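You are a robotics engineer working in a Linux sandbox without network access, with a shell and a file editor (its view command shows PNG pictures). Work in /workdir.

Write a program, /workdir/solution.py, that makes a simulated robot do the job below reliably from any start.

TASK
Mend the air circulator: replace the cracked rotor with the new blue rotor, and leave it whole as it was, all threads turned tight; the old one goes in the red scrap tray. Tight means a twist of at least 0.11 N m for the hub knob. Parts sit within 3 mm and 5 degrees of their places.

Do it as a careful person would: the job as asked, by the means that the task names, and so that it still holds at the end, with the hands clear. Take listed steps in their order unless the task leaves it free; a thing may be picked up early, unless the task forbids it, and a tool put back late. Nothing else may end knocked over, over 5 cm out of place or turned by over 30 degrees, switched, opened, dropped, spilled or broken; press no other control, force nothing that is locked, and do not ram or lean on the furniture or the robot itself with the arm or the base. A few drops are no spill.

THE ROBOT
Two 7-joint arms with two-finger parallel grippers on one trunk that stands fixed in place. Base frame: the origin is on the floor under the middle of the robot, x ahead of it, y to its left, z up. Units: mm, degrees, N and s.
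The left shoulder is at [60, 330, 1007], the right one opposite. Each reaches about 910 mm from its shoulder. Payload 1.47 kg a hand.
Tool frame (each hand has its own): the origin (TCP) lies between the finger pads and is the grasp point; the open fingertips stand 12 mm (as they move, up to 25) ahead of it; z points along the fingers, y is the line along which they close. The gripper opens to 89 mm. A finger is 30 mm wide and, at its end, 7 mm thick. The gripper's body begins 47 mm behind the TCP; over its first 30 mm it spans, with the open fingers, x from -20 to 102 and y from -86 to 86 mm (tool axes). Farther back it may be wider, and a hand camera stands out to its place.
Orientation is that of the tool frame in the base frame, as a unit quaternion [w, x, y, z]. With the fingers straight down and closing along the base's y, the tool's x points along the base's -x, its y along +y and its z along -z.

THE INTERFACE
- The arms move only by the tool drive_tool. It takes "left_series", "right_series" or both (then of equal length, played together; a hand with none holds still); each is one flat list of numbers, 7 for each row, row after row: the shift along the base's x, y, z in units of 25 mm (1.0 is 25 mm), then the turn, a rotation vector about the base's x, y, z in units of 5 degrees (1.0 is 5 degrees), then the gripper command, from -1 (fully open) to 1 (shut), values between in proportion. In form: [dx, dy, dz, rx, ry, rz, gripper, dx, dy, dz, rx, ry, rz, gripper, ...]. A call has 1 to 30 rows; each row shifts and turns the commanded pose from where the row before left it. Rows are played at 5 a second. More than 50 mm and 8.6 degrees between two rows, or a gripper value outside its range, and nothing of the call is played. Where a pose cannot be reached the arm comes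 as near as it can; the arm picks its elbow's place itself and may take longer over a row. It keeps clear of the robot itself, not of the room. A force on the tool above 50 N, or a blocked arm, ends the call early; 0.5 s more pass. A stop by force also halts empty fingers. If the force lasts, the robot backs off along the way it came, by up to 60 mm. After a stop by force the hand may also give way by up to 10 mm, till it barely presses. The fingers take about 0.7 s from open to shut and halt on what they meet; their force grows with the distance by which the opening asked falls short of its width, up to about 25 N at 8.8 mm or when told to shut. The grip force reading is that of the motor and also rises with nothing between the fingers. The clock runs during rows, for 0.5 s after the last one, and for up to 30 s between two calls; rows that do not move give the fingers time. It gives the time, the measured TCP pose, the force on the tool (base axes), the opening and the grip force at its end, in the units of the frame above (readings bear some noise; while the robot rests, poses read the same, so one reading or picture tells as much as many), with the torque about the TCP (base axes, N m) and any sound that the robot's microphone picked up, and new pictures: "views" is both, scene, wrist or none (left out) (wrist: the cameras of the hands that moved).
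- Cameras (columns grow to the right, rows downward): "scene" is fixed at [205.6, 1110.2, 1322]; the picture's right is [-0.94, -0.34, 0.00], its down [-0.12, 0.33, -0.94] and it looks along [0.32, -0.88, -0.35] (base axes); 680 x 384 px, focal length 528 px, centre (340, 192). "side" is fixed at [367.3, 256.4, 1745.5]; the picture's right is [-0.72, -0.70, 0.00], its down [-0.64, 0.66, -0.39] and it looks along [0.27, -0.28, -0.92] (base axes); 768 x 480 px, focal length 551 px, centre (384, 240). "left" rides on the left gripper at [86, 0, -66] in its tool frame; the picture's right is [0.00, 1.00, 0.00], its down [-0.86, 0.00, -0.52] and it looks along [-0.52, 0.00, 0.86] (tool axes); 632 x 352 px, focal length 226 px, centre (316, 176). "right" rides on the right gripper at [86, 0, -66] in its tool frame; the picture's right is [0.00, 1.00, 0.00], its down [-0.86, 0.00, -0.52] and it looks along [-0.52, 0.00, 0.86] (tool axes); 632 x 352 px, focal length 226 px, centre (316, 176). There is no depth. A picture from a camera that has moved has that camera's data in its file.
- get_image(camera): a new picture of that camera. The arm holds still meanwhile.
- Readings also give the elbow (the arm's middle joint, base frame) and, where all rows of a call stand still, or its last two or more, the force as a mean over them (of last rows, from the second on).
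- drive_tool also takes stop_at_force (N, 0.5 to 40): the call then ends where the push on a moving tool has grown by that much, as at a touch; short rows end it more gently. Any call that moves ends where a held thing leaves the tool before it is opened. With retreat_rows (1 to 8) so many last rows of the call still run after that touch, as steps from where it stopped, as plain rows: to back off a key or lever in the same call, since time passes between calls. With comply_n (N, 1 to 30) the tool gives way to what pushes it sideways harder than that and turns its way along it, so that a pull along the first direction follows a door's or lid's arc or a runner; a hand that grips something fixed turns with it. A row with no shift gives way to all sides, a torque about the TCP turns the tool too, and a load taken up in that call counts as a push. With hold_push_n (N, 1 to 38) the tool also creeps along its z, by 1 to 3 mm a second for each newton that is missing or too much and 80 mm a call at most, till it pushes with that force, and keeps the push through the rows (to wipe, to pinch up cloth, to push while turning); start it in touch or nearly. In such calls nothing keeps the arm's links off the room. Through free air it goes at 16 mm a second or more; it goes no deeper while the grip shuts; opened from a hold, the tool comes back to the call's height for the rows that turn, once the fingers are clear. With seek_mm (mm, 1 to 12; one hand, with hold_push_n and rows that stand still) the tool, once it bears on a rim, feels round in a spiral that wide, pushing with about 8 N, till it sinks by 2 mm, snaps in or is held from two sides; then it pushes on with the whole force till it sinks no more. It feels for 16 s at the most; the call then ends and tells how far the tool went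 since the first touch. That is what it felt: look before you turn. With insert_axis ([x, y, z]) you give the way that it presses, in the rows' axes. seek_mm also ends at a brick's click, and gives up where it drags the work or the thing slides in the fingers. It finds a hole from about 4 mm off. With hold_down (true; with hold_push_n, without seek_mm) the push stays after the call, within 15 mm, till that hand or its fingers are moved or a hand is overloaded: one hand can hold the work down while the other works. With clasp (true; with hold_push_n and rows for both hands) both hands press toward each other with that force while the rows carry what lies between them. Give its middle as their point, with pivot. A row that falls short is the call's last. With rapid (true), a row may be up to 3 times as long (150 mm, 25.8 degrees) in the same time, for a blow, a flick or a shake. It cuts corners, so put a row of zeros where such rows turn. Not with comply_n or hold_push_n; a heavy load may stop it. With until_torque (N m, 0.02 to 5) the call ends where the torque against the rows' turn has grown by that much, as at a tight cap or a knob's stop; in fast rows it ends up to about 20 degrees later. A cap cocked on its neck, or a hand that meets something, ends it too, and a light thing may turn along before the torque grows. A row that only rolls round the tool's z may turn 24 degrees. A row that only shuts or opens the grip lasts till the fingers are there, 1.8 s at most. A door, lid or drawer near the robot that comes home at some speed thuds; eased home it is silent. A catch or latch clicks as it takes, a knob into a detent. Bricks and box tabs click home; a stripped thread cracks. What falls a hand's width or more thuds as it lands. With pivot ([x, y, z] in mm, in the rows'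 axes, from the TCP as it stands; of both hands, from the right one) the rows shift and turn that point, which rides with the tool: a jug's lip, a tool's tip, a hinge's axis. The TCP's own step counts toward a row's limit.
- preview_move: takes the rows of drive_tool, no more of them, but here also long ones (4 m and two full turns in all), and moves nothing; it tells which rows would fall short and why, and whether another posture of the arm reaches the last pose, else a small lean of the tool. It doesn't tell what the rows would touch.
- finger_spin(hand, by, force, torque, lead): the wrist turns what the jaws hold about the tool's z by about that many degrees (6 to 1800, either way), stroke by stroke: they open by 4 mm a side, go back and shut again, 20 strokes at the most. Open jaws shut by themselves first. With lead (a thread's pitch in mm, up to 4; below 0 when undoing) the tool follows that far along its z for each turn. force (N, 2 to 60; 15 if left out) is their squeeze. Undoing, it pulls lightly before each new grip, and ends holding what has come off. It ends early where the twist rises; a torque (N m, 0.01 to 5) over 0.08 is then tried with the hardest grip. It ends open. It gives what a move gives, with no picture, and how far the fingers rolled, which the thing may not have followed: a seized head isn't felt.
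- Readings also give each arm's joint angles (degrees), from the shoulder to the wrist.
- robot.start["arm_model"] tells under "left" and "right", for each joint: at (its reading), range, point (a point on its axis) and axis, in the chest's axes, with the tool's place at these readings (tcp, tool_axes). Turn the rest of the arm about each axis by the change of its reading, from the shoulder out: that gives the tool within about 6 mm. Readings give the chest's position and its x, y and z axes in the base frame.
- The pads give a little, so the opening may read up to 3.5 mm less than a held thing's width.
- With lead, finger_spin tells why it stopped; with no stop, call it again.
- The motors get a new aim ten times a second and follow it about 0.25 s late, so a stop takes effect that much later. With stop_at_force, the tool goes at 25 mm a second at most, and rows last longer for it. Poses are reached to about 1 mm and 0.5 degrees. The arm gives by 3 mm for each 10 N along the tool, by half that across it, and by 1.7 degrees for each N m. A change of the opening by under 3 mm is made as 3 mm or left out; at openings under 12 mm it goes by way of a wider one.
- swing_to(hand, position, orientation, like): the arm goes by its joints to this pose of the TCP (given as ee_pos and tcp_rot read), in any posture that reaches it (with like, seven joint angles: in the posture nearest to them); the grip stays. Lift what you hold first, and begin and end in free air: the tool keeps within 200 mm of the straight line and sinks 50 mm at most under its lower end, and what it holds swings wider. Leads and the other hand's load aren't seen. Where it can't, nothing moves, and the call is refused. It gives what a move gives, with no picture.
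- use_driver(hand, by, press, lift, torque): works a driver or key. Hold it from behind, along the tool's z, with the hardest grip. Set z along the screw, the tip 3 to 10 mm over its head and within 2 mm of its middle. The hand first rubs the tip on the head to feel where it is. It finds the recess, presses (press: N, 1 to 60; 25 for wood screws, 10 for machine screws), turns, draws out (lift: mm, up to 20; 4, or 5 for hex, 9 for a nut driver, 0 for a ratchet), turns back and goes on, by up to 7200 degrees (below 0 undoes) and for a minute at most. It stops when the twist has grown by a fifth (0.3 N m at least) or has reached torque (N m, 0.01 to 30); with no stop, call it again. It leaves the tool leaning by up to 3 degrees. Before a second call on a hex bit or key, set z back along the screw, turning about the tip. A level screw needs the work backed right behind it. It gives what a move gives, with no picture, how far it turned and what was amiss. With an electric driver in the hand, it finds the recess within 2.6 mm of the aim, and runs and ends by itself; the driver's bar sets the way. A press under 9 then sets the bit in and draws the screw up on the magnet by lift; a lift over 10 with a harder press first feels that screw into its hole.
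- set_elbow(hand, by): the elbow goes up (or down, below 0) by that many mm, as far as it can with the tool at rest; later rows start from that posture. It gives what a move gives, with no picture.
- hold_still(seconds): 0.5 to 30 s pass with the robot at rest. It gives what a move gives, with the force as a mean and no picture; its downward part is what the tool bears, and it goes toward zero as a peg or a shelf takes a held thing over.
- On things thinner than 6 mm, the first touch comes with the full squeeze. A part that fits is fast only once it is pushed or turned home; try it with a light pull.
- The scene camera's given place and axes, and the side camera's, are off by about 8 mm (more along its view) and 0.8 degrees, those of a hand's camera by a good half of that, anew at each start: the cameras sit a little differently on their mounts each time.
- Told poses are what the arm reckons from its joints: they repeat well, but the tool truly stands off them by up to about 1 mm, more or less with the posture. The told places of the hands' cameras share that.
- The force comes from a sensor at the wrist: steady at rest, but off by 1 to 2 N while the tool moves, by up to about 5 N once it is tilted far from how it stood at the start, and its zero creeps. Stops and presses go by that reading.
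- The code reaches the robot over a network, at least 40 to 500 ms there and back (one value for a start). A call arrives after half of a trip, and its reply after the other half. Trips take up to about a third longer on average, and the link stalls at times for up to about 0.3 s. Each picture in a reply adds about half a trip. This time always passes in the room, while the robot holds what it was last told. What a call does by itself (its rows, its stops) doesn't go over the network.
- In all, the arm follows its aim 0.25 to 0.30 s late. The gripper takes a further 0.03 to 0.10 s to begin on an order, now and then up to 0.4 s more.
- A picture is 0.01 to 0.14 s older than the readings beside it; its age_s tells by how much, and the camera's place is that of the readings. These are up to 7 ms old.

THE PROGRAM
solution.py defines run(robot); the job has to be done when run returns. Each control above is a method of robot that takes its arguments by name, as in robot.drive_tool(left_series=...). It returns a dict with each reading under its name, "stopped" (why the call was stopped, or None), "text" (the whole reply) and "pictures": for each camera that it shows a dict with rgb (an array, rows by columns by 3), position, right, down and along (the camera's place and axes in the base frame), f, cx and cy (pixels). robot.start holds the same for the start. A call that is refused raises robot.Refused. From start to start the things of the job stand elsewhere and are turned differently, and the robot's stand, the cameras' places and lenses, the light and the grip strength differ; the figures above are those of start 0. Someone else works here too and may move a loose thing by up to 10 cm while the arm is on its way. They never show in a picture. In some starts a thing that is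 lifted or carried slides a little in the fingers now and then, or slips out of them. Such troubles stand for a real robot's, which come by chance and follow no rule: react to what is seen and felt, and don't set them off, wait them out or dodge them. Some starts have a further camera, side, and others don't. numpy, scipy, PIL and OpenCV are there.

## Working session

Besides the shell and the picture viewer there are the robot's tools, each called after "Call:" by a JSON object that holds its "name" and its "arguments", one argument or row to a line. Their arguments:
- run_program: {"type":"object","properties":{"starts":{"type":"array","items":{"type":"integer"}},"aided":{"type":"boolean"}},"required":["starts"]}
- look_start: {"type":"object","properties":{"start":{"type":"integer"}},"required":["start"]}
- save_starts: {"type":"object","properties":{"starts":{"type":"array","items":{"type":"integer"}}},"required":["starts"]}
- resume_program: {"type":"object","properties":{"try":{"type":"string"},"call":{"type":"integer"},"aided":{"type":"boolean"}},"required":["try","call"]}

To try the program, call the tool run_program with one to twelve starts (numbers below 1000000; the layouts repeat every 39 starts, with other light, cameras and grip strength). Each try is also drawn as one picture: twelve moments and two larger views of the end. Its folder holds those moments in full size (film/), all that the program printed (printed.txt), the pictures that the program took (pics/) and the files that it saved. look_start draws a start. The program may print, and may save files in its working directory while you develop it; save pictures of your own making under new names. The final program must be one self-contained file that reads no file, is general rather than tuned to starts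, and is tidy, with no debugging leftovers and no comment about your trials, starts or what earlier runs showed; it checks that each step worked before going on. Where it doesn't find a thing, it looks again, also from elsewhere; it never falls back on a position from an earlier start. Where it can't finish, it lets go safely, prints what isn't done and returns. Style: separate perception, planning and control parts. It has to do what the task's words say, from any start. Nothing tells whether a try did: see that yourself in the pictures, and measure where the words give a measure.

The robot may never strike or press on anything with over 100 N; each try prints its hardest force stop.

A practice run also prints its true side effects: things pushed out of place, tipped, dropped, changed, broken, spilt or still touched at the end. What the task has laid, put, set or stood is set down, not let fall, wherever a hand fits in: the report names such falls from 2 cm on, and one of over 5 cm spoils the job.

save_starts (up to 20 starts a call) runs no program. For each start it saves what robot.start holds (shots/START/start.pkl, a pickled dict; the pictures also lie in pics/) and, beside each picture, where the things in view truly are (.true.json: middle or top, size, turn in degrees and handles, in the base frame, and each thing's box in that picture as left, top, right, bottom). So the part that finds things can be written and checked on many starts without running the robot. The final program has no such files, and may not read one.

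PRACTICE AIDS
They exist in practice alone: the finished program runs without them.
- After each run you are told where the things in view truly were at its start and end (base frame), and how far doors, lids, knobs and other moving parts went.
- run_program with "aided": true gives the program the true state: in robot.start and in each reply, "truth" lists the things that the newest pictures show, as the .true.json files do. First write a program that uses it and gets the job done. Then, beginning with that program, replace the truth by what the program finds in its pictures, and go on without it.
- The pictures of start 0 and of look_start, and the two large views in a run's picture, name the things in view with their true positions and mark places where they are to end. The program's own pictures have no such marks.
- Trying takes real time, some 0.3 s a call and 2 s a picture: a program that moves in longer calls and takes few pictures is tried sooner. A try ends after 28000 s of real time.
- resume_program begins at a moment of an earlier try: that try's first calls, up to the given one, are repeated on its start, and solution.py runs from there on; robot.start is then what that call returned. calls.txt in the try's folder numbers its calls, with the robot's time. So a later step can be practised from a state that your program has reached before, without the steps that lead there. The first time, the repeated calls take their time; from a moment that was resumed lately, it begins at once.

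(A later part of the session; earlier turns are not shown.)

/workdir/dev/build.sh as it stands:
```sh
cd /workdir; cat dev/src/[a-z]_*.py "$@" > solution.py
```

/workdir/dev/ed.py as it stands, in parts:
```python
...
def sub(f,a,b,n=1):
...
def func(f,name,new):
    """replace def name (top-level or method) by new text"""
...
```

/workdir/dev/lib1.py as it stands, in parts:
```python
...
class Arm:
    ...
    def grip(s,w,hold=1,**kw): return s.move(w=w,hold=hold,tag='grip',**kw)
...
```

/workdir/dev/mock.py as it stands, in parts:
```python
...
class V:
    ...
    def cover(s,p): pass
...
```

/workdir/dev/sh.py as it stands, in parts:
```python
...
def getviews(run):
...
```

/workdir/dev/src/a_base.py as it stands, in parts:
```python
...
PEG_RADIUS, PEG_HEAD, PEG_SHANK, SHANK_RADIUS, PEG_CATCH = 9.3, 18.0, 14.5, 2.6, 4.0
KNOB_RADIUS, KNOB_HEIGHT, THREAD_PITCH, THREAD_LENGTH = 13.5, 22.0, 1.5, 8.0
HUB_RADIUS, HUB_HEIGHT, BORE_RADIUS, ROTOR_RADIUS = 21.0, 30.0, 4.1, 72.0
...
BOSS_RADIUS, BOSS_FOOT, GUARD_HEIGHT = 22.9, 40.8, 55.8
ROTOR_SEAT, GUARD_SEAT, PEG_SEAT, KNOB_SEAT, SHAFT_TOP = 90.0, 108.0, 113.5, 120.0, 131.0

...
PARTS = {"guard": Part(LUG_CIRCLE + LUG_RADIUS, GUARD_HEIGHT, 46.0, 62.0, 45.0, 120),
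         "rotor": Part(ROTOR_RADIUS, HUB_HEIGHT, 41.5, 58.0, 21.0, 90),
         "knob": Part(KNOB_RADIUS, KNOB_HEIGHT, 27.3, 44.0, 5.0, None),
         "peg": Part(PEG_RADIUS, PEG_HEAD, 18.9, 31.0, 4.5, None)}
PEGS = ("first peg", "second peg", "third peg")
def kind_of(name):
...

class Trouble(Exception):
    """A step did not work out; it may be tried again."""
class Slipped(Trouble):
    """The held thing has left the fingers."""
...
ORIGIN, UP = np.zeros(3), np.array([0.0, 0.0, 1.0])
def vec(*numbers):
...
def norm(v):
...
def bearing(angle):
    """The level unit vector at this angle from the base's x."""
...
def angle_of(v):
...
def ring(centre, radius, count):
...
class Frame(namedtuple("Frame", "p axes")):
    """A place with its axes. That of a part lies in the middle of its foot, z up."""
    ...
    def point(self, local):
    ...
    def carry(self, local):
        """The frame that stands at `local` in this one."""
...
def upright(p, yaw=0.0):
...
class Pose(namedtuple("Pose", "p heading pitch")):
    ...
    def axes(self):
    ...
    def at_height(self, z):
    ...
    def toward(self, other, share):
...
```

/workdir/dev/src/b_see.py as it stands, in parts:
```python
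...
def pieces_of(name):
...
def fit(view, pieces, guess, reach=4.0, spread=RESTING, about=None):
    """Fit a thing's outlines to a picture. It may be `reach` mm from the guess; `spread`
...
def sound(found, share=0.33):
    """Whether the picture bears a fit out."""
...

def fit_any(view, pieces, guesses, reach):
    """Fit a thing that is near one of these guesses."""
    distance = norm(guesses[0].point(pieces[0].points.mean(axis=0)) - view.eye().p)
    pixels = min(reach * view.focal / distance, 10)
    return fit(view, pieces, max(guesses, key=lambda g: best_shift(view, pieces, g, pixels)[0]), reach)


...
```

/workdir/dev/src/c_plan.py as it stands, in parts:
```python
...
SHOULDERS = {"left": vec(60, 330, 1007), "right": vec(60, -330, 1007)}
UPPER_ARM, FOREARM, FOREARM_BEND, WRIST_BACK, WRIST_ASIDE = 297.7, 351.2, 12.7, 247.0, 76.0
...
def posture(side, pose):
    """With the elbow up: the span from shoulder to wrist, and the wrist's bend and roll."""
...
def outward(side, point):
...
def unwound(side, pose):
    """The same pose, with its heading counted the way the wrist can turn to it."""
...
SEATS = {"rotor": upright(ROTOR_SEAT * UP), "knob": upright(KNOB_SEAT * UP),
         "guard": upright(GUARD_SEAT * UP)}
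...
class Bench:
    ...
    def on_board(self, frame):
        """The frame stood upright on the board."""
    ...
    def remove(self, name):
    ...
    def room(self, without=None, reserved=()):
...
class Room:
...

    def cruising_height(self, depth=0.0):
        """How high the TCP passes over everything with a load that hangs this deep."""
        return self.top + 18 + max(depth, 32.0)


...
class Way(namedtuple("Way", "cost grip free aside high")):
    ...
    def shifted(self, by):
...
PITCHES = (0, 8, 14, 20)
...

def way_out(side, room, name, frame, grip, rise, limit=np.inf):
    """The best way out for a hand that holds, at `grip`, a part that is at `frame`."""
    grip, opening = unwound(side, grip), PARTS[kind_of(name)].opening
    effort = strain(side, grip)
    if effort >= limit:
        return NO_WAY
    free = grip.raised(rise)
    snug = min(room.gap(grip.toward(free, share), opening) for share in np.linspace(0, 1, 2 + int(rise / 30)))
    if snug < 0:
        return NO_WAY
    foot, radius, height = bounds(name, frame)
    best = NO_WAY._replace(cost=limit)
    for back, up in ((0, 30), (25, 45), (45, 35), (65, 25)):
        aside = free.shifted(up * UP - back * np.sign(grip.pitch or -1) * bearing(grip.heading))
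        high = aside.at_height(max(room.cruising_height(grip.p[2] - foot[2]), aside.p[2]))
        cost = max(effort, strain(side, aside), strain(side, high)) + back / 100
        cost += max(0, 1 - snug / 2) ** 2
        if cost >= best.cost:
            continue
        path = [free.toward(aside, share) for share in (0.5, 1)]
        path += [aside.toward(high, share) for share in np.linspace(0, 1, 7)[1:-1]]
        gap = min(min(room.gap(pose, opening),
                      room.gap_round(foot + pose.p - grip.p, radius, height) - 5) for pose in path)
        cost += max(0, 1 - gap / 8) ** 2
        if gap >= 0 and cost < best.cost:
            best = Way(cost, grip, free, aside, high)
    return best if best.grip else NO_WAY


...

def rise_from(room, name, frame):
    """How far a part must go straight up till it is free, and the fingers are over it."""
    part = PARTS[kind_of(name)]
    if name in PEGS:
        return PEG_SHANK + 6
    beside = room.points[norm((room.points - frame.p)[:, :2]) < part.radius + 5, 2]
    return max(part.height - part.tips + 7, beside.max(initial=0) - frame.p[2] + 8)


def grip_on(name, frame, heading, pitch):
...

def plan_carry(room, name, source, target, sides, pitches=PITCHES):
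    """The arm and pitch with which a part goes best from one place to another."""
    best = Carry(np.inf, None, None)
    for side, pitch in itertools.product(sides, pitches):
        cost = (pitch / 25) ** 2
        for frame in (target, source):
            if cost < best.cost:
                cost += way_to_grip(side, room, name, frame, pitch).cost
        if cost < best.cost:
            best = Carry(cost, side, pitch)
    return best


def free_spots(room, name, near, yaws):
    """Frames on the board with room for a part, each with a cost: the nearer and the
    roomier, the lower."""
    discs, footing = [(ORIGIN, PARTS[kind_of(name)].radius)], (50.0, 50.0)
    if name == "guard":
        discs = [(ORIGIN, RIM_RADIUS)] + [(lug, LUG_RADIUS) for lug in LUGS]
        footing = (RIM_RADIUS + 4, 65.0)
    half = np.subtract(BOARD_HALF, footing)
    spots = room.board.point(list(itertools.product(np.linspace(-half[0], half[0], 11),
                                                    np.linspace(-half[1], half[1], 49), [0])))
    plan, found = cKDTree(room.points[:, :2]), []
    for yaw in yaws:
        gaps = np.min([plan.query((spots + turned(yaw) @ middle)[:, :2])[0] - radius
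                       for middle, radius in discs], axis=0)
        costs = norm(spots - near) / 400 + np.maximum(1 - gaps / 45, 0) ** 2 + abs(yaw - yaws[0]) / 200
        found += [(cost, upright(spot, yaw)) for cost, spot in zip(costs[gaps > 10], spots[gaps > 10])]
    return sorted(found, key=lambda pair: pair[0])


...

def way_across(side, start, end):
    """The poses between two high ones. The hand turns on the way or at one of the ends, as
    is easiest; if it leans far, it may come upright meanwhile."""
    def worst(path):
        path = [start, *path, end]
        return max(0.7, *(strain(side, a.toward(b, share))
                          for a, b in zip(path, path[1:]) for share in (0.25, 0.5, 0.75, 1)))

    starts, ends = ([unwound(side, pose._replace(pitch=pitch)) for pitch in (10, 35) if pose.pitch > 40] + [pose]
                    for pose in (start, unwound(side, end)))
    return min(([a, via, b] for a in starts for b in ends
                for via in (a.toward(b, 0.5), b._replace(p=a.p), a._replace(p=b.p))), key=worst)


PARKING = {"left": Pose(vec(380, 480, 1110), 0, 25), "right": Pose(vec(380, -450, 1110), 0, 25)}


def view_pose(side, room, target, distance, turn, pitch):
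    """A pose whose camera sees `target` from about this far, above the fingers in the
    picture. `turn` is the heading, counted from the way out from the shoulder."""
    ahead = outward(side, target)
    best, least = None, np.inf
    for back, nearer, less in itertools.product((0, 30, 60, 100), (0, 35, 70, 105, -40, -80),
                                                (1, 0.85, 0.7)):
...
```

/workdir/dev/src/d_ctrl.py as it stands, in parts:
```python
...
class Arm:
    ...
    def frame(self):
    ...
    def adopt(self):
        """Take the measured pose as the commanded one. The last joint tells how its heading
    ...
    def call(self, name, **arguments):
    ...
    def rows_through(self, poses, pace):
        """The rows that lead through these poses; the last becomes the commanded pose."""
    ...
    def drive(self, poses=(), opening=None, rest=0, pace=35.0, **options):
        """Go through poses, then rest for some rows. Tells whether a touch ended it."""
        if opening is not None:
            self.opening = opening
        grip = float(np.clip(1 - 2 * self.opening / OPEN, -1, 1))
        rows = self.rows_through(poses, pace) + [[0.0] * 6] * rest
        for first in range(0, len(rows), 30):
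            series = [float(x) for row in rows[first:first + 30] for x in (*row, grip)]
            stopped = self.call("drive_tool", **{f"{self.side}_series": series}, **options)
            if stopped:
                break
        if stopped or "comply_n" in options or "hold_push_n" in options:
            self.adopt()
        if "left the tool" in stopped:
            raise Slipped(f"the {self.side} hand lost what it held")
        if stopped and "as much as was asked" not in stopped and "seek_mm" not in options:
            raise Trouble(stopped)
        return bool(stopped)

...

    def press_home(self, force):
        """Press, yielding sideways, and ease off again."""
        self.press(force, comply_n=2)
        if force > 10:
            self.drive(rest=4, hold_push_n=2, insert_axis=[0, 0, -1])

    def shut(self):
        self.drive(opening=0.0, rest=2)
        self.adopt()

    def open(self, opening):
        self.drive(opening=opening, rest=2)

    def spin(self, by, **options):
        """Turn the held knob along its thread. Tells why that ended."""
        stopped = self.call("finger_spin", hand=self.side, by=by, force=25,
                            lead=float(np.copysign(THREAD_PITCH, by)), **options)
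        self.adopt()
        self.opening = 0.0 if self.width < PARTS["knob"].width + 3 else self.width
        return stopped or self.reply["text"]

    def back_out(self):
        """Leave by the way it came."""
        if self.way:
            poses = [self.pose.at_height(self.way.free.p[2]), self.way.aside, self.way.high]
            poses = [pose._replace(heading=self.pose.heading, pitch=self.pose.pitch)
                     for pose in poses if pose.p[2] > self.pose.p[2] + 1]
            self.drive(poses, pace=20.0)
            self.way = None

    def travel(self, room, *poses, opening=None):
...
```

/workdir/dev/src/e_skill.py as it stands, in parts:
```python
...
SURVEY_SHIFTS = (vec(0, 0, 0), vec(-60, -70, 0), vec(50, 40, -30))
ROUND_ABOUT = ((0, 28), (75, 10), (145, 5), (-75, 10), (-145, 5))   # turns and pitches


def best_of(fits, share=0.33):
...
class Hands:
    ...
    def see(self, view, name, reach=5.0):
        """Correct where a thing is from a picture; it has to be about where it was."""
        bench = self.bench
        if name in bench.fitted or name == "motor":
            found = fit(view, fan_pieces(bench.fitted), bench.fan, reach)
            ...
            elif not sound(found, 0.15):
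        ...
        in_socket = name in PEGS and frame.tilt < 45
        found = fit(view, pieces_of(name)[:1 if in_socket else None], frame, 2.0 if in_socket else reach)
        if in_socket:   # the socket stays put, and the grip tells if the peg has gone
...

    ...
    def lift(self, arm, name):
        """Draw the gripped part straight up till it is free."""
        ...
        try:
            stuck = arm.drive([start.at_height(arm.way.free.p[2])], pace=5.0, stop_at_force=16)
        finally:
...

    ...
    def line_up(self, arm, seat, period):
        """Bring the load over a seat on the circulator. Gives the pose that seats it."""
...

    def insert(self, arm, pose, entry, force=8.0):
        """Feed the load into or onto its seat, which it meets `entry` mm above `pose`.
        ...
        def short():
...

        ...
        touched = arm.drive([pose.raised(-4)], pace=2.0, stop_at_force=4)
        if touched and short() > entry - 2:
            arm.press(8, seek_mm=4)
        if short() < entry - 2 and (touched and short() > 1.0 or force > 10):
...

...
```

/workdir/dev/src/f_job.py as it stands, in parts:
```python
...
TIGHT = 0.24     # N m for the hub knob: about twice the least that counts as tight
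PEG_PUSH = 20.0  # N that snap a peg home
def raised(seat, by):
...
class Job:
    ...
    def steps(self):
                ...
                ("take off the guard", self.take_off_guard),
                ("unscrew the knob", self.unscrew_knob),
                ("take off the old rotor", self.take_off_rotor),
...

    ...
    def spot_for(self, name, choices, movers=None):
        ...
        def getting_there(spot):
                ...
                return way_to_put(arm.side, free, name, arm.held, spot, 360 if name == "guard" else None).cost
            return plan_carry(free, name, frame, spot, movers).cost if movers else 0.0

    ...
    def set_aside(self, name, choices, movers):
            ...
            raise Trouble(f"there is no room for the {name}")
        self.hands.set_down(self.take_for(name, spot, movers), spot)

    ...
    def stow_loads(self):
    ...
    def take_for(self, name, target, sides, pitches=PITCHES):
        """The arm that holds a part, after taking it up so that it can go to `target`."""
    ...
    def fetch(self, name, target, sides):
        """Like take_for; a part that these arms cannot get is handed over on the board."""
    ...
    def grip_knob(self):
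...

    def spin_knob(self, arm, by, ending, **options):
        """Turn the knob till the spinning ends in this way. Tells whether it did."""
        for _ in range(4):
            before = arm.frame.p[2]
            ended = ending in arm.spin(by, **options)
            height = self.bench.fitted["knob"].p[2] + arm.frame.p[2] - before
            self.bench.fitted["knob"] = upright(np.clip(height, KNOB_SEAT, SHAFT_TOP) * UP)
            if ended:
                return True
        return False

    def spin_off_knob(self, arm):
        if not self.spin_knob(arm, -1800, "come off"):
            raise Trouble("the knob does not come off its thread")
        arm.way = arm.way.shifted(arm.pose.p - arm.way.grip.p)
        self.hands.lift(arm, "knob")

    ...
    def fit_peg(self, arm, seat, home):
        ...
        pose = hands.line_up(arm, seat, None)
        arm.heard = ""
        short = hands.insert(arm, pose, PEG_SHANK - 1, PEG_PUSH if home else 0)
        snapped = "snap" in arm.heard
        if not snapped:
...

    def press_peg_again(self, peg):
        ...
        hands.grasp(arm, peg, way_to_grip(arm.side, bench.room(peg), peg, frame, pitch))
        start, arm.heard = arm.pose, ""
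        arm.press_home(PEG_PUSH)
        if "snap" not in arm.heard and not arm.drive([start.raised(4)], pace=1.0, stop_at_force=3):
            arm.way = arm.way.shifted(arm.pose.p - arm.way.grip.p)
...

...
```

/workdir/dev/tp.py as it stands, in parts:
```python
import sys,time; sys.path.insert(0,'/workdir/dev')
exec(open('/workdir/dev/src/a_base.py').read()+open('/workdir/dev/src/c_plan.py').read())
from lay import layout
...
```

```bash
cd /workdir; cat runs/029*/printed.txt | cut -c1-240; for s in 40 41 42 43 44 46 50 51 63; do echo $s $(grep -h "spin<" runs/028_start$s/log.txt | grep -o "rolled: [-0-9]*" | cut -d' ' -f2 | tr '\n' ' '); done
```

```text
start 520.8 [569.2, -172.8, 899.0] [-0.2, -0.3, -2.9] 28.0 stopped in row 5 (right hand): the force on the tool changed by as much as was asked; the commanded pose now lies on the row's line, as far along as the tool got [([569.0, -173.0, 8
still 525.5 [569.4, -172.9, 900.3] [0.1, 0.0, 0.0] 28.0 None [([569.0, -173.0, 882.0], 1, -109.0)] []
still 530.3 [569.4, -172.9, 900.3] [0.0, 0.0, 0.2] 28.0 None [([569.0, -173.0, 882.0], 1, -109.0)] []
still 535.0 [569.4, -172.9, 900.3] [0.0, -0.1, 0.0] 28.0 None [([569.0, -173.0, 882.0], 1, -109.0)] []
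still 539.8 [569.4, -172.9, 900.3] [0.0, -0.1, 0.0] 28.0 None [([569.0, -173.0, 882.0], 1, -109.0)] []
turn 540.7 [569.3, -172.8, 900.1] [0.0, -0.6, -0.1] 28.0 None [([569.0, -172.0, 882.0], 1, -129.0)] []
turn 541.7 [569.2, -172.9, 899.7] [0.1, -0.7, -0.3] 28.0 None [([569.0, -172.0, 882.0], 1, -149.0)] []
turn 542.6 [569.1, -173.3, 898.8] [-1.0, -2.3, -0.8] 28.0 None [([569.0, -173.0, 881.0], 0, -169.0)] []
turn 543.7 [569.0, -173.3, 898.7] [-1.5, -2.3, -1.2] 28.0 None [([569.0, -173.0, 881.0], 0, 171.0)] []
turn 544.6 [568.9, -173.4, 898.7] [-1.9, -2.3, -1.6] 28.0 None [([569.0, -173.0, 880.0], 0, 151.0)] []
turn 545.6 [568.7, -173.5, 898.6] [-2.0, -2.2, -1.5] 28.0 None [([569.0, -173.0, 880.0], 0, 131.0)] []
turn 546.6 [568.6, -173.3, 898.5] [-3.9, -3.3, -0.6] 28.0 None [([569.0, -173.0, 880.0], 0, 111.0)] []
turn 547.5 [568.2, -173.4, 898.5] [-4.1, -3.7, -0.5] 28.0 None [([569.0, -173.0, 880.0], 0, 91.0)] []
open 549.7 [568.2, -173.4, 898.4] [0.1, 0.0, 0.0] 39.9 None [([569.0, -173.0, 880.0], 0, 91.0)] []
open 552.4 [568.2, -173.4, 898.5] [0.0, 0.0, 0.1] 39.9 None [([569.0, -173.0, 880.0], 0, 91.0)] []
['stopped', 'text', 'time', 'chest position', 'chest axes', 'fingers rolled', 'strokes', 'truth', 'pictures']
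40 -731 -720 -730 1050 910 189 -761 -720 -720 1050 910 193 -731 -720 -720 1060 900 183 -741 -700 -720 -180 1050 930 187 -661 -720 -740 -160 1050 900 212 -851 -720 -720
41 -911 -890 -360 1070 900 204
42 -901 -890 -370 1080 890 138
43 -910 -880 -540 1060 900 193 -931 -900 -360 1050 910 213
44 -891 -900 -550 1070 900 190
46 -741 -720 -720 1110 900 132 -851 -740 -720 1110 900 132 -851 -910 -540 1110 900 157
50 -901 -880 -560 1070 900 204
51 -911 -900 -530 1050 910 189 -921 -880 -360 1060 900 232
63 -911 -900 -360 1040 910 207
```

```bash
cd /workdir/dev; cat > e.py <<'EOF'
from ed import *
# A: knob
sub('a_base.py','13.5, 22.0, 1.5, 8.0','13.5, 22.0, 1.5, 9.0')
func('d_ctrl.py','press','''
    def press(self, force, *poses, rest=8, **options):
        """Push straight down with this force."""
        self.drive(poses, rest=rest, hold_push_n=force, insert_axis=[0, 0, -1], **options)
''')
func('d_ctrl.py','press_home','''
    def press_home(self, force):
        """Press, yielding sideways, and ease off again."""
        self.press(force, comply_n=2)
        if force > 10:
            self.press(2, rest=4, comply_n=2)

    def tug(self):
        """Pull lightly at the gripped part. Tells whether it is fast."""
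        return self.drive([self.pose.raised(5)], pace=1.0, stop_at_force=3)
''')
func('d_ctrl.py','spin','''
    def spin(self, by, **options):
        """Turn the held knob along its thread. Gives why that ended, and the turn made."""
        stopped = self.call("finger_spin", hand=self.side, by=by, force=25,
                            lead=float(np.copysign(THREAD_PITCH, by)), **options)
        self.adopt()
        self.opening = 0.0 if self.width < PARTS["knob"].width + 3 else self.width
        return stopped, float(self.reply["fingers rolled"])
''')
func('f_job.py','spin_knob','''
    def spin_knob(self, arm, by, ending, **options):
        """Turn the knob till the spinning ends in this way. Tells whether it did."""
        bench = self.bench
        for _ in range(4):
            stopped, turn = arm.spin(by, **options)
            if arm.width < PARTS["knob"].width / 2:
                self.hands.lose(arm, "knob")
                raise Slipped("the knob has left the fingers")
            height = bench.fitted["knob"].p[2] - THREAD_PITCH * turn / 360
            bench.fitted["knob"] = upright(np.clip(height, KNOB_SEAT, THREAD_START) * UP)
            if ending in stopped:
                return True
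        return False
''')
func('f_job.py','screw_knob','''
    def start_knob(self):
        """Set the knob on the shaft and turn it, lightly pressed, till its thread has taken."""
        start = upright(THREAD_START * UP)
        arm = self.fetch("knob", self.bench.fan.carry(start), [self.lead])
        if self.hands.insert(arm, self.hands.line_up(arm, start, None), SHAFT_TOP - THREAD_START) > 5:
            raise Trouble("the knob does not go onto the shaft")
        arm.press(4, arm.pose._replace(heading=arm.pose.heading - 110), rest=2, comply_n=2)
        if not arm.tug():
            raise Trouble("the knob does not take its thread")
        arm.load, self.bench.fitted["knob"] = None, start
        return arm

    def screw_knob(self):
        bench = self.bench
        arm = self.grip_knob() if "knob" in bench.fitted else self.start_knob()
        tight = self.spin_knob(arm, 1800, "rose to the torque", torque=TIGHT)
        if not tight or bench.fitted["knob"].p[2] > KNOB_SEAT + 2.5:
            self.spin_off_knob(arm)
            self.stow_loads()
            raise Trouble("the knob does not run down its thread")
        bench.fitted["knob"] = SEATS["knob"]
        arm.open(PARTS["knob"].opening)
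''')
sub('a_base.py','KNOB_RADIUS, KNOB_HEIGHT, THREAD_PITCH, THREAD_LENGTH = 13.5, 22.0, 1.5, 9.0','KNOB_RADIUS, KNOB_HEIGHT, THREAD_PITCH = 13.5, 22.0, 1.5')
sub('a_base.py','ROTOR_SEAT, GUARD_SEAT, PEG_SEAT, KNOB_SEAT, SHAFT_TOP = 90.0, 108.0, 113.5, 120.0, 131.0','ROTOR_SEAT, GUARD_SEAT, PEG_SEAT = 90.0, 108.0, 113.5\nKNOB_SEAT, THREAD_START, SHAFT_TOP = 120.0, 129.0, 131.0')
func('e_skill.py','recover','''
    def lose(self, arm, name):
        """Note that a part has left the hand, and has to be looked for."""
        self.bench.remove(name)
        self.bench.loose[name] = self.bench.on_board(arm.frame.carry(arm.held))
        self.bench.astray.add(name)
        arm.load = None

    def recover(self):
        """After a trouble: note what a hand has lost, and take the hands out of the work."""
        for arm in self.arms.values():
            if arm.load and arm.width < PARTS[kind_of(arm.load)].width / 2:
                self.lose(arm, arm.load)
            if not arm.load and arm.opening == 0:
                arm.open(max(arm.width + 12, 30))
            arm.back_out()
''')
# B
sub('e_skill.py','if touched and short() > entry - 2:','if touched and short() > entry / 2:')
sub('f_job.py','PEG_PUSH if home else 0)','PEG_PUSH if home else LIGHT_PUSH)')
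sub('e_skill.py','def insert(self, arm, pose, entry, force=8.0):','def insert(self, arm, pose, entry, force=LIGHT_PUSH):')
sub('e_skill.py','arm.press(8, seek_mm=4)','arm.press(LIGHT_PUSH, seek_mm=4)')
sub('e_skill.py','# turns and pitches\n','# turns and pitches\nLIGHT_PUSH = 8.0   # N that seat a loose part\n')
sub('f_job.py','''        start, arm.heard = arm.pose, ""
        arm.press_home(PEG_PUSH)
        if "snap" not in arm.heard and not arm.drive([start.raised(4)], pace=1.0, stop_at_force=3):''','''        arm.heard = ""
        arm.press_home(PEG_PUSH)
        if "snap" not in arm.heard and not arm.tug():''')
# C
func('c_plan.py','strain','''
def stresses(side, pose):
    """How near a pose is to each of the arm's limits: 0 where it is far, 1 at the limit."""
    stretch, bend, roll = posture(side, pose)
    ends = np.array([pose.p, pose.p - WRIST_BACK * pose.axes[:, 2]])
    to_other = norm((ends - SHOULDERS[side] * [1, -1, 1])[:, :2]).min()
    return np.maximum(vec((stretch - 590) / 54, (300 - stretch) / 110, (45 - bend) / 30,
                          (bend - 115) / 35, (abs(roll) - 125) / 45, (300 - to_other) / 55), 0)


def strain(side, pose):
    """0 for an easy pose, growing toward the arm's limits, infinite beyond them."""
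    shares = stresses(side, pose)
    return np.inf if shares.max() > 1 else float(shares @ shares)
''')
func('c_plan.py','way_across','''
def way_across(side, start, end):
    """The poses between two high ones. The hand turns on the way or at one of the ends, as
    is easiest; if need be it comes upright meanwhile, or passes nearer to the shoulder."""
    def leanings(pose):
        pitches = (10, 35) if pose.pitch > 40 else () if -1 < pose.pitch < 36 else (10,)
        others = [unwound(side, pose._replace(pitch=pitch)) for pitch in pitches]
        return others + [pose] if pose.pitch > 40 else [pose] + others

    def vias(a, b):
        middle = a.toward(b, 0.5)
        inward = [middle.shifted(-by * bearing(outward(side, middle.p))) for by in (70, 140)]
        return [middle, b._replace(p=a.p), a._replace(p=b.p)] + inward

    def worst(path):
        path = [start, *path, end]
        return max(least, *(stresses(side, a.toward(b, share)).max()
                            for a, b in zip(path, path[1:]) for share in (0.2, 0.4, 0.6, 0.8, 1)))

    end = unwound(side, end)
    least = max(0.8, stresses(side, start).max(), stresses(side, end).max())
    return min(([a, via, b] for a in leanings(start) for b in leanings(end) for via in vias(a, b)), key=worst)
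''')
# E
func('c_plan.py','rise_from','''
def rise_from(room, name, frame):
    """How far a part must go straight up till it is free, and the fingers are over it."""
    part = PARTS[kind_of(name)]
    if name in PEGS:
        return PEG_SHANK + 6
    heights = room.heights_at(frame.p, part.radius + 5)
    return max(part.height - part.tips + 7, heights[heights < part.height + 15].max(initial=0) + 8)
''')
sub('c_plan.py','''    def cruising_height(''','''    def heights_at(self, foot, radius):
        """How high over `foot` the things are that come this near to the plumb line there."""
        offset = self.points - foot
        return offset[norm(offset[:, :2]) < radius, 2]

    def cruising_height(''')
sub('c_plan.py','''def way_out(side, room''','''def exits(room, grip, foot, radius, height):
    """The shifts by which a freed part may go on: up and backward along the hand, or out
    from under what hangs over it."""
    back = -np.sign(grip.pitch or -1) * bearing(grip.heading)
    shifts = [far * back + up * UP for far, up in ((0, 30), (25, 45), (45, 35), (65, 25))]
    if room.heights_at(foot, radius + 12).max(initial=0) > height + 15:
        tall = room.points[room.points[:, 2] > foot[2] + height + 15].mean(axis=0)
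        away = bearing(angle_of(foot - tall))
        shifts += [far * way + 3 * UP for far in (35, 60, 90) for way in (away, back)]
    return shifts


def way_out(side, room''')
sub('c_plan.py','''    for back, up in ((0, 30), (25, 45), (45, 35), (65, 25)):
        aside = free.shifted(up * UP - back * np.sign(grip.pitch or -1) * bearing(grip.heading))
''','''    for shift in exits(room, grip, foot, radius, height):
        aside = free.shifted(shift)
''')
sub('c_plan.py','strain(side, high)) + back / 100','strain(side, high)) + norm(shift[:2]) / 100')
sub('c_plan.py','''def plan_carry(room, name, source, target, sides, pitches=PITCHES):''','''def all_pitches(name):
    """The pitches with which a part can be taken up to be set down again."""
    return PITCHES + ((-12, -24, 32, 45, 58) if name == "knob" else (-12, -20, 28))


def plan_carry(room, name, source, target, sides, pitches=PITCHES):''')
sub('f_job.py','plan_carry(free, name, frame, spot, movers).cost if movers','plan_carry(free, name, frame, spot, movers, all_pitches(name)).cost if movers')
sub('f_job.py','self.take_for(name, spot, movers), spot)','self.take_for(name, spot, movers, all_pitches(name)), spot)')
sub('c_plan.py','''    discs, footing = [(ORIGIN, PARTS[kind_of(name)].radius)], (50.0, 50.0)
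''','''    discs, footing = [(ORIGIN, PARTS[kind_of(name)].radius)], (50.0, 50.0)
    roomy = 100 if name == "knob" else 45
''')
sub('c_plan.py','np.maximum(1 - gaps / 45, 0) ** 2','np.maximum(1 - gaps / roomy, 0) ** 2')
EOF
python e.py; sed -i 's/return .come off rose to the torque.$/return "come off rose to the torque",2160*np.sign(by)/; s/return c in(.lower.,.insert.)/return c in("lower","insert","tug")/' mock.py; grep -n "come off\|tug" mock.py; cat data.py | head -30; cat tp2.py | head -30
```

```text
34:        return c in("lower","insert","tug")
36:    def spin(s,by,**o): s.pose=s.pose.raised(-8*np.sign(by)); s.aim=s.pose.frame; return "come off rose to the torque",2160*np.sign(by)
import pickle,glob,sys,time
sys.path.insert(0,'/workdir/dev')
exec(''.join(open(f).read() for f in sorted(glob.glob('/workdir/dev/src/[a-z]_*.py'))))
np.set_printoptions(precision=2,suppress=True,linewidth=170)
S22=[46,47,54,57,61,67,75,79,95,98,118,130]
def load(run): return {d['name']:d for d in pickle.load(open(f'/workdir/runs/{run}/snaps.pkl','rb'))}
def truth(L):
    t={x['name']:x for d in L.values() for x in d['truth']}; sc=t['scrap']; a=sc['yaw']+90
    f=lambda n: upright(vec(*t[n]['centre'][:2],742),t[n]['yaw']+90)
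    return dict(fan=f('cracked rotor'),new=f('new blue rotor'),board=upright(vec(*sc['top'][:2],742)-70*bearing(a)-335*bearing(a+90),a),tray=vec(*sc['top'][:2],742))
def views(L):
    cams={'left':Camera(),'right':Camera()}
    return cams,{n:View(d,cams[d['side']],Frame(*d['tool']),d['width']) for n,d in L.items()}
def draw(v,items,S=4,half=(120,80),c=None,tag=''):
    c=v.project(items[0][1].point(items[0][0][0].points.mean(0))) if c is None else c
    x0=int(np.clip(c[0]-half[0],0,632-2*half[0])); y0=int(np.clip(c[1]-half[1],0,352-2*half[1]))
    im=cv2.resize(v.rgb[y0:y0+2*half[1],x0:x0+2*half[0],::-1].astype(np.uint8),None,fx=S,fy=S,interpolation=cv2.INTER_CUBIC)
    px=lambda q:(int((q[0]-x0+.5)*S),int((q[1]-y0+.5)*S))
    for pieces,fr in items:
        for p in pieces:
            for q in outline(v,p,fr)[1]: cv2.circle(im,px(q),0,(0,0,255),2)
        for q in find_edges(v,pieces,fr,2).pixels: cv2.circle(im,px(q),0,(0,255,255),2)
    cv2.putText(im,tag,(5,22),0,.7,(0,255,255),2)
    return im
def sheet(ims,n,f='/workdir/dev/m1.png'):
    ims=list(ims)
    while len(ims)%n: ims.append(ims[0]*0)
    cv2.imwrite(f,np.vstack([np.hstack(ims[i:i+n]) for i in range(0,len(ims),n)]))
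from data import *
from lay import layout
def bench(s):
    l=layout(s); z=742.; B=Bench(upright(vec(*l['board'],z),l['byaw']),upright(vec(*l['fan'],z),l['yaw']))
    B.loose={'new rotor':upright(vec(*l['new'],z)),'tray':upright(vec(*l['tray'],z),l['byaw']),**{f'{i} socket':upright(vec(*h,z)) for i,h in enumerate(l['hold'])}}
    return B
if __name__=='__main__':
  for s in eval(sys.argv[1]):
    B=bench(s); t0=time.time(); loc=lambda f:None if f is None else B.board.local(f.p)[:2].round().astype(int).tolist(); c=lambda k:f'{k.cost:.1f}{(k.side or "-")[0]}{k.pitch}'
    for n,k in zip(PEGS,B.sockets()): B.remove(n); B.loose[n]=k
    tray=B.loose['tray'].carry(upright(4*UP)); seat=B.frames()['old rotor']; g0=B.frames()['guard']
    room=B.room('guard'); B2=bench(s); B2.fitted={}
    direct=plan_carry(B2.room(),'old rotor',seat,tray,['left'])
    h=plan_spot(room,'old rotor',B.fan,['left','right'])
    g=plan_spot(B.room('guard',[('rotor',h)] if h else []),'guard',B.fan,['right']); g2=plan_spot(room,'guard',B.fan,['right'])
    out=f'{s} direct {c(direct)} hand {loc(h)} guard {loc(g)} {loc(g2)}'
    g=g or g2
    if g:
        out+=' '+c(plan_carry(room,'guard',g0,g,['right'])); B.remove('guard'); B.loose['guard']=g; k=plan_spot(B.room('knob',[('rotor',h)] if h else []),'knob',B.fan,['right']); out+=f' knob {loc(k)}'
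        B.fitted={}; out+=' new '+c(plan_carry(B.room('new rotor'),'new rotor',B.loose['new rotor'],seat,['right','left']))
    B=bench(s); bed=plan_bed(B.room(None,[('guard',g)]),'first peg',B.fan.p,'right'); out+=f' bed {loc(bed)} {bed and round(foot_heading(bed))}'
    print(out,round(time.time()-t0,1))
```

```bash
cd /workdir/dev; export OMP_NUM_THREADS=1 OPENBLAS_NUM_THREADS=1; cat > e.py <<'EOF'
from ed import *
func('d_ctrl.py','back_out','''
    def back_out(self):
        """Leave by the way it came."""
        if self.way:
            here = self.pose
            points = (here.at_height(self.way.free.p[2]).p, self.way.aside.p, self.way.high.p)
            self.drive([here._replace(p=vec(x, y, max(z, here.p[2]))) for x, y, z in points], pace=20.0)
            self.way = None
''')
sub('d_ctrl.py','''        rows = self.rows_through(poses, pace) + [[0.0] * 6] * rest
''','''        rows, stopped = self.rows_through(poses, pace) + [[0.0] * 6] * rest, ""
''')
EOF
python e.py; cat > t16.py <<'EOF'
from sh import *
for run in sorted(glob.glob('/workdir/runs/02[78]*/snaps.pkl')):
    run=run.split('/')[-2]; S,V=getviews(run)
    for i,(d,v) in enumerate(zip(S,V)):
        for f in d['fits']:
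            if f[0]=='tray' and f[6].startswith('see<'):
                g=Frame(*f[3]); t=[t for t in d['truth'] if t['name']=='scrap']
                if not t: continue
                held=[x for x in d['fits'] if x[0]=='old rotor']
                if held: v.cover(Frame(*held[0][2]).point(SHELLS['rotor']))
                tp=np.array(t[0]['top'][:2]); P=PIECES['tray']
                a=fit(v,P,g,12); b=fit(v,P,a.frame,12)
                c=max((fit(v,P,g._replace(p=p),12) for p in [g.p,*ring(g.p,14,6)]),key=lambda f:f.share*f.count)
                print(run,i,'guess',(g.p[:2]-tp).round(),*[f'| {x.share:.2f}/{x.count} {(x.frame.p[:2]-tp).round()}' for x in (a,b,c)])
EOF
python t16.py; (time python mock.py 'range(39)' x) 2>&1 | cut -c1-420
```

```text
027_start45 27 guess [1. 0.] | 0.89/94 [-1.  0.] | 0.89/94 [-1.  0.] | 0.89/95 [-1.  0.]
028_start41 44 guess [-1.  4.] | 0.79/84 [ 0. -1.] | 0.72/76 [-0. -1.] | 0.79/84 [ 0. -1.]
028_start42 45 guess [-2.  2.] | 0.75/97 [-1.  0.] | 0.75/97 [-1.  0.] | 0.77/99 [-1.  0.]
028_start43 26 guess [ 6. -2.] | 0.70/83 [-1.  0.] | 0.70/84 [-1.  0.] | 0.74/90 [-0. -0.]
028_start44 44 guess [-2.  3.] | 0.79/100 [-0.  0.] | 0.76/97 [-0.  0.] | 0.79/100 [-0.  0.]
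028_start46 26 guess [-2.  2.] | 0.88/96 [-0.  1.] | 0.88/96 [-0.  1.] | 0.88/96 [-0.  1.]
028_start48 26 guess [11.  2.] | 0.38/50 [11.  0.] | 0.71/78 [1. 0.] | 0.72/80 [1. 0.]
028_start50 26 guess [9. 4.] | 0.59/64 [ 1. -1.] | 0.87/92 [ 0. -1.] | 0.89/94 [ 0. -1.]
028_start51 26 guess [-1.  3.] | 0.88/96 [ 0. -1.] | 0.88/96 [ 0. -1.] | 0.88/96 [ 0. -1.]
028_start63 26 guess [10.  4.] | 0.32/35 [10. -1.] | 0.32/37 [10. -1.] | 0.87/92 [-0. -1.]
028_start63 28 guess [-2.  0.] | 0.85/95 [-1. -1.] | 0.86/96 [-1. -1.] | 0.85/95 [-1. -1.]
7 sec:r-42/0.0 >S0.6 fir:r-42/0.0 >S0.4 thi:r-17/0.3 >BED0.8 gua:r0/0.0 >[71,76]0.0 kno:r0/0.0 >[115,-79]0.1 old:l0/0.0 >[73,334]0.2 new:r0/0.4 >F0.0 kno:r0/0.1 >F0.0 gua:r0/0.0 >F0.0 thi:r60/0.6 >F0.0 thi:r-10/0.0 >F0.3 fir:r-42/0.4 >F0.0 sec:r-42/0.6 >F0.0 15s
8 fir:r20/1.8 >S0.1 sec:r20/1.0 >S0.1 thi:r0/0.0 >S0.0 gua:r14/0.0 >[,13,-290]0.1 kno:r0/1.0 >[-69,-190]0.1 !reach[r travel [692. -49. 954.] 30 0 [645.  89.  -6.]] !reach[r travel [692. -49. 954.] 30 0 [645.  89.  -6.]] !reach[r travel [692. -49. 954.] 30 0 [645.  89.  -6.]] !reach[r travel [692. -49. 954.] 30 0 [645.  89.  -6.]] old:l14/0.4 >[69,335]0.0 new:r14/0.4 >F0.0 kno:r0/0.1 >F1.1 gua:r14/0.1 >F0.0 thi:r0/0.0
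13 thi:r-42/0.1 >S0.4 sec:r-42/0.1 >S0.3 fir:r0/0.2 >BED0.6 gua:r8/0.1 >[,70,-365]0.4 kno:r0/0.0 >[46,-63]0.1 old:r0/0.0 >[-69,,0]0.0 new:r8/0.0 >F0.1 kno:r0/0.1 >F0.0 gua:r8/0.4 >F0.1 fir:r60/0.4 >F0.1 fir:r0/0.1 >F0.2 sec:r-42/0.3 >F0.1 thi:r-42/0.4 >F0.1 old:l0/0.0 >[71,334]0.1 20s
15 sec:r-42/0.1 >S1.1 thi:r-42/0.1 >S0.5 fir:r10/0.0 >BED0.3 gua:r14/0.1 >[,41,-366]0.6 kno:r0/0.0 >[-115,-380]0.1 old:r0/0.0 >[-115,,0]0.0 new:r8/0.3 >F0.0 kno:r0/0.1 >F0.0 gua:r14/0.6 >F0.1 fir:r60/0.3 >F0.1 fir:r10/0.1 >F0.0 thi:r-42/0.5 >F0.1 sec:r-42/1.1 >F0.1 old:l14/0.1 >[69,335]0.1 27s
18 thi:r-42/0.0 >S0.1 fir:r-17/0.0 >S0.1 sec:r-30/0.3 >BED0.4 gua:r0/0.0 >[-28,-350]0.1 kno:r0/0.0 >[115,-206]0.0 old:l0/0.0 >[69,335]0.1 new:r0/0.0 >F0.0 kno:r0/0.0 >F0.0 gua:r0/0.1 >F0.0 fir:r-17/0.1 >F0.0 sec:r60/0.2 >F0.3 thi:r-42/0.1 >F0.0 11s
24 thi:r-17/0.2 >S0.2 sec:r0/0.1 >S0.2 fir:r-10/0.1 >BED0.4 gua:r0/0.0 >[,14,-335]0.0 kno:r0/0.0 >[-115,,48]0.0 old:l8/0.1 >[72,335]0.0 new:r14/0.2 >F0.1 kno:r0/0.0 >F0.0 gua:r0/0.0 >F0.0 sec:r0/0.2 >F0.1 fir:r60/0.2 >S0.0 fir:r0/0.2 >F0.1 thi:r-17/0.2 >F0.2 14s
36 thi:r-42/0.1 >S0.6 sec:r-30/0.1 >S0.3 fir:r0/0.1 >BED0.6 gua:r8/0.0 >[,70,-365]0.4 kno:r0/0.0 >[-115,-380]0.2 old:r0/0.0 >[-23,16]0.0 new:r8/0.0 >F0.0 kno:r0/0.2 >F0.0 gua:r8/0.4 >F0.0 fir:r60/0.4 >F0.1 fir:r0/0.1 >F0.1 sec:r-30/0.3 >F0.1 thi:r-42/0.6 >F0.1 old:l8/0.0 >[69,335]0.0 19s

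real	5m32.761s
user	10m46.467s
sys	0m0.175s
```

```bash
cd /workdir/dev; export OMP_NUM_THREADS=1 OPENBLAS_NUM_THREADS=1; cat > e.py <<'EOF'
from ed import *
sub('e_skill.py','stuck = arm.drive([start.at_height(arm.way.free.p[2])], pace=5.0, stop_at_force=16)','''free = start.raised(max(arm.way.free.p[2] - start.p[2], 8))
            stuck = arm.drive([free], pace=5.0, stop_at_force=16)''')
sub('f_job.py','''        arm.way = arm.way.shifted(arm.pose.p - arm.way.grip.p)
        self.hands.lift(arm, "knob")''','''        self.hands.lift(arm, "knob")''')
sub('f_job.py','''            arm.way = arm.way.shifted(arm.pose.p - arm.way.grip.p)
''','')
sub('b_see.py','''def fit_any(view''','''def fit_near(view, pieces, guess, reach):
    """Like fit; where that is not convincing, it starts anew from places round the guess."""
    fits = [fit(view, pieces, guess, reach)]
    if reach > 4 and not sound(fits[0], 0.5):
        fits += [fit(view, pieces, guess._replace(p=p), reach) for p in ring(guess.p, reach, 6)]
    return max(fits, key=lambda found: found.share * found.count)


def fit_any(view''')
sub('e_skill.py','found = fit(view, pieces_of(name)[:1 if in_socket','found = fit_near(view, pieces_of(name)[:1 if in_socket')
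EOF
python e.py; grep -n "fit_near\|way.shifted" src/*.py; grep -n '!!!!!' ../runs/028_start52/log.txt | head; grep -n -B12 -A6 -m1 '!!!!!' ../runs/028_start52/log.txt | cut -c1-220
```

```text
src/b_see.py:279:def fit_near(view, pieces, guess, reach):
src/e_skill.py:135:        found = fit_near(view, pieces_of(name)[:1 if in_socket else None], frame, 2.0 if in_socket else reach)
src/e_skill.py:227:        arm.way = way = way.shifted(seen.p - planned.p)
src/e_skill.py:314:        arm.way = way = arm.way.shifted(pose.p - arm.way.grip.p)
230: 745.4 !!!!! the first peg is not where it was
240: 765.3 !!!!! the first peg is not where it was
315: 911.3 !!!!! the right hand cannot get at the first peg
317: 913.0 !!!!! the right hand cannot get at the first peg
318: 913.0 !!!!! the right hand cannot get at the first peg
319: 913.0 !!!!! the right hand cannot get at the first peg
320: 913.0 !!!!! the right hand cannot get at the first peg
321: 913.0 !!!!! the right hand cannot get at the first peg
218- 726.9 r drive<move<insert<fit_guard  [597.7, -236.6, 927.5] [-47.0, 0.0] F [1.0, 0.0, -1.0] w 45.6 
219- 729.3 r drive<insert<fit_guard<st {'stop_at_force': 4} [597.7, -236.6, 918.2] [-47.0, 0.0] F [0.0, -0.0, -0.0] w 45.6 ['stopped in row 7 (right hand): TOUCH']
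220- 730.8 r drive<open<let_go<fit_guard  [597.8, -236.6, 918.2] [-47.0, -0.0] F [1.0, 0.0, 1.0] w 61.9 
221- 732.3 r drive<move<let_go<fit_guard  [598.0, -236.5, 944.7] [-47.0, -0.0] F [0.0, 0.0, -0.0] w 61.9 
222- 732.3 LOOK 31 fit_guard<st<attempt
223- 732.3    fit fan see<fit_guard 0.59/230 moved [0.4, 0.1, -0.3] 0.1 err [0.0, 0.7, -0.4] yaw 0.2 tilt 0.0/0
224- 732.3 ===== press the pegs home
225- 737.7 r drive<back_out<travel<grasp  [597.7, -235.9, 990.9] [-47.0, 0.0] F [0.0, 0.0, 0.0] w 61.9 
226- 743.2 r drive<move<travel<grasp  [624.0, 56.5, 825.0] [-20.0, 60.0] F [0.0, 0.0, 1.0] w 30.8 
227- 745.4 r drive<grasp<take<take_peg {'stop_at_force': 8} [624.6, 56.2, 794.8] [-20.0, 60.0] F [1.0, 1.0, 1.0] w 30.8 
228- 745.4 LOOK 32 grasp<take<take_peg
229- 745.4    fit peg see<grasp 0.20/13 moved [-0.1, 0.2, -0.0] 0.6 err [-1.4, 0.3, -0.8] tilt 90.0/90
230: 745.4 !!!!! the first peg is not where it was
231- 748.7 r drive<back_out<recover<attempt  [623.6, 56.3, 955.5] [-20.0, 60.0] F [0.0, 0.0, 0.0] w 30.8 
232- 753.5 r drive<move<travel<lookouts  [603.8, 15.1, 911.9] [32.0, 28.0] F [1.0, 0.0, 0.0] w 88.8 
233- 753.5 LOOK 33 lookouts<search<attempt
234- 753.5    fit peg fit_any<find_loose 0.51/21 moved [-3.8, 2.8, -0.0] 4.4 err [-1.1, -0.1, -0.8] tilt 90.0/90
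235- 753.5    fit peg fit_any<find_loose 0.33/14 moved [-1.6, 5.9, 0.1] 4.2 err [37.0, 103.5, -8.7] tilt 90.0/0
236- 763.1 r drive<move<travel<grasp  [624.1, 56.4, 825.2] [-20.0, 60.0] F [0.0, 1.0, 1.0] w 30.5 
```

```bash
cd /workdir/dev; export OMP_NUM_THREADS=1 OPENBLAS_NUM_THREADS=1; python reg.py 028 peg 2>&1 | tail; python mock.py '[1,10,8]' | cut -c1-500; cd ..; sh dev/build.sh dev/dbg.py; python -m pyflakes solution.py 2>&1 | head
```

```text
peg              n 23 share [0.33 0.5  0.59 0.76 0.81] xy rms 1.68 max 3.3 z -0.6±0.7 ('start50', 39) 17
peg WRONG        n 23 share [0.   0.   0.06 0.19 0.5 ]  ('start63', 39) 26
peg held         n 66 share [0.   0.12 0.33 0.5  0.62] xy rms 1.56 max 3.3 z 0.1±1.2 ('start41', 33) 0
peg lying        n  7 share [0.57 0.58 0.6  0.62 0.62] xy rms 1.72 max 2.4 z 0.1±1.0 ('start63', 41) 38
peg lying WRONG  n  7 share [0. 0. 0. 0. 0.]  ('start46', 47) 0
1 sec:r-42/0.2 >S0.3 thi:r-42/0.1 >S0.5 fir:r-10/0.3 >S0.3 gua:r8/0.0 >[,70,-365]0.4 kno:r0/0.0 >[23,-16]0.0 old:r0/0.0 >[-115,,0]0.0 new:r0/0.0 >F0.0 kno:r0/0.0 >F0.0 gua:r8/0.4 >F0.0 fir:r-10/0.3 >F0.3 sec:r-42/0.3 >F0.2 thi:r-42/0.5 >F0.1 old:l8/0.1 >[69,335]0.0 22s
10 thi:r-42/0.1 >S0.0 sec:r-17/0.1 >S0.3 fir:r15/0.0 >S0.4 gua:r8/0.1 >[,57,-366]1.4 kno:r0/0.0 >[-115,-380]0.1 old:r0/0.0 >[-46,32]0.0 new:r8/0.0 >F0.1 kno:r0/0.1 >F0.0 gua:r8/0.4 >F0.1 fir:r15/0.4 >F0.0 sec:r-17/0.3 >F0.1 thi:r-42/0.0 >F0.1 old:l8/0.0 >[69,335]0.0 25s
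8 fir:r20/1.8 >S0.1 sec:r20/1.0 >S0.1 thi:r0/0.0 >S0.0 gua:r14/0.0 >[,13,-290]0.1 kno:r0/1.0 >[-69,-190]0.1 old:l14/0.4 >[69,335]0.0 new:r14/0.4 >F0.0 kno:r0/0.1 >F1.1 gua:r14/0.1 >F0.0 thi:r0/0.0 >F0.0 sec:r20/0.1 >F1.0 fir:r20/0.1 >F1.8 27s
python3.13: No module named pyflakes
```

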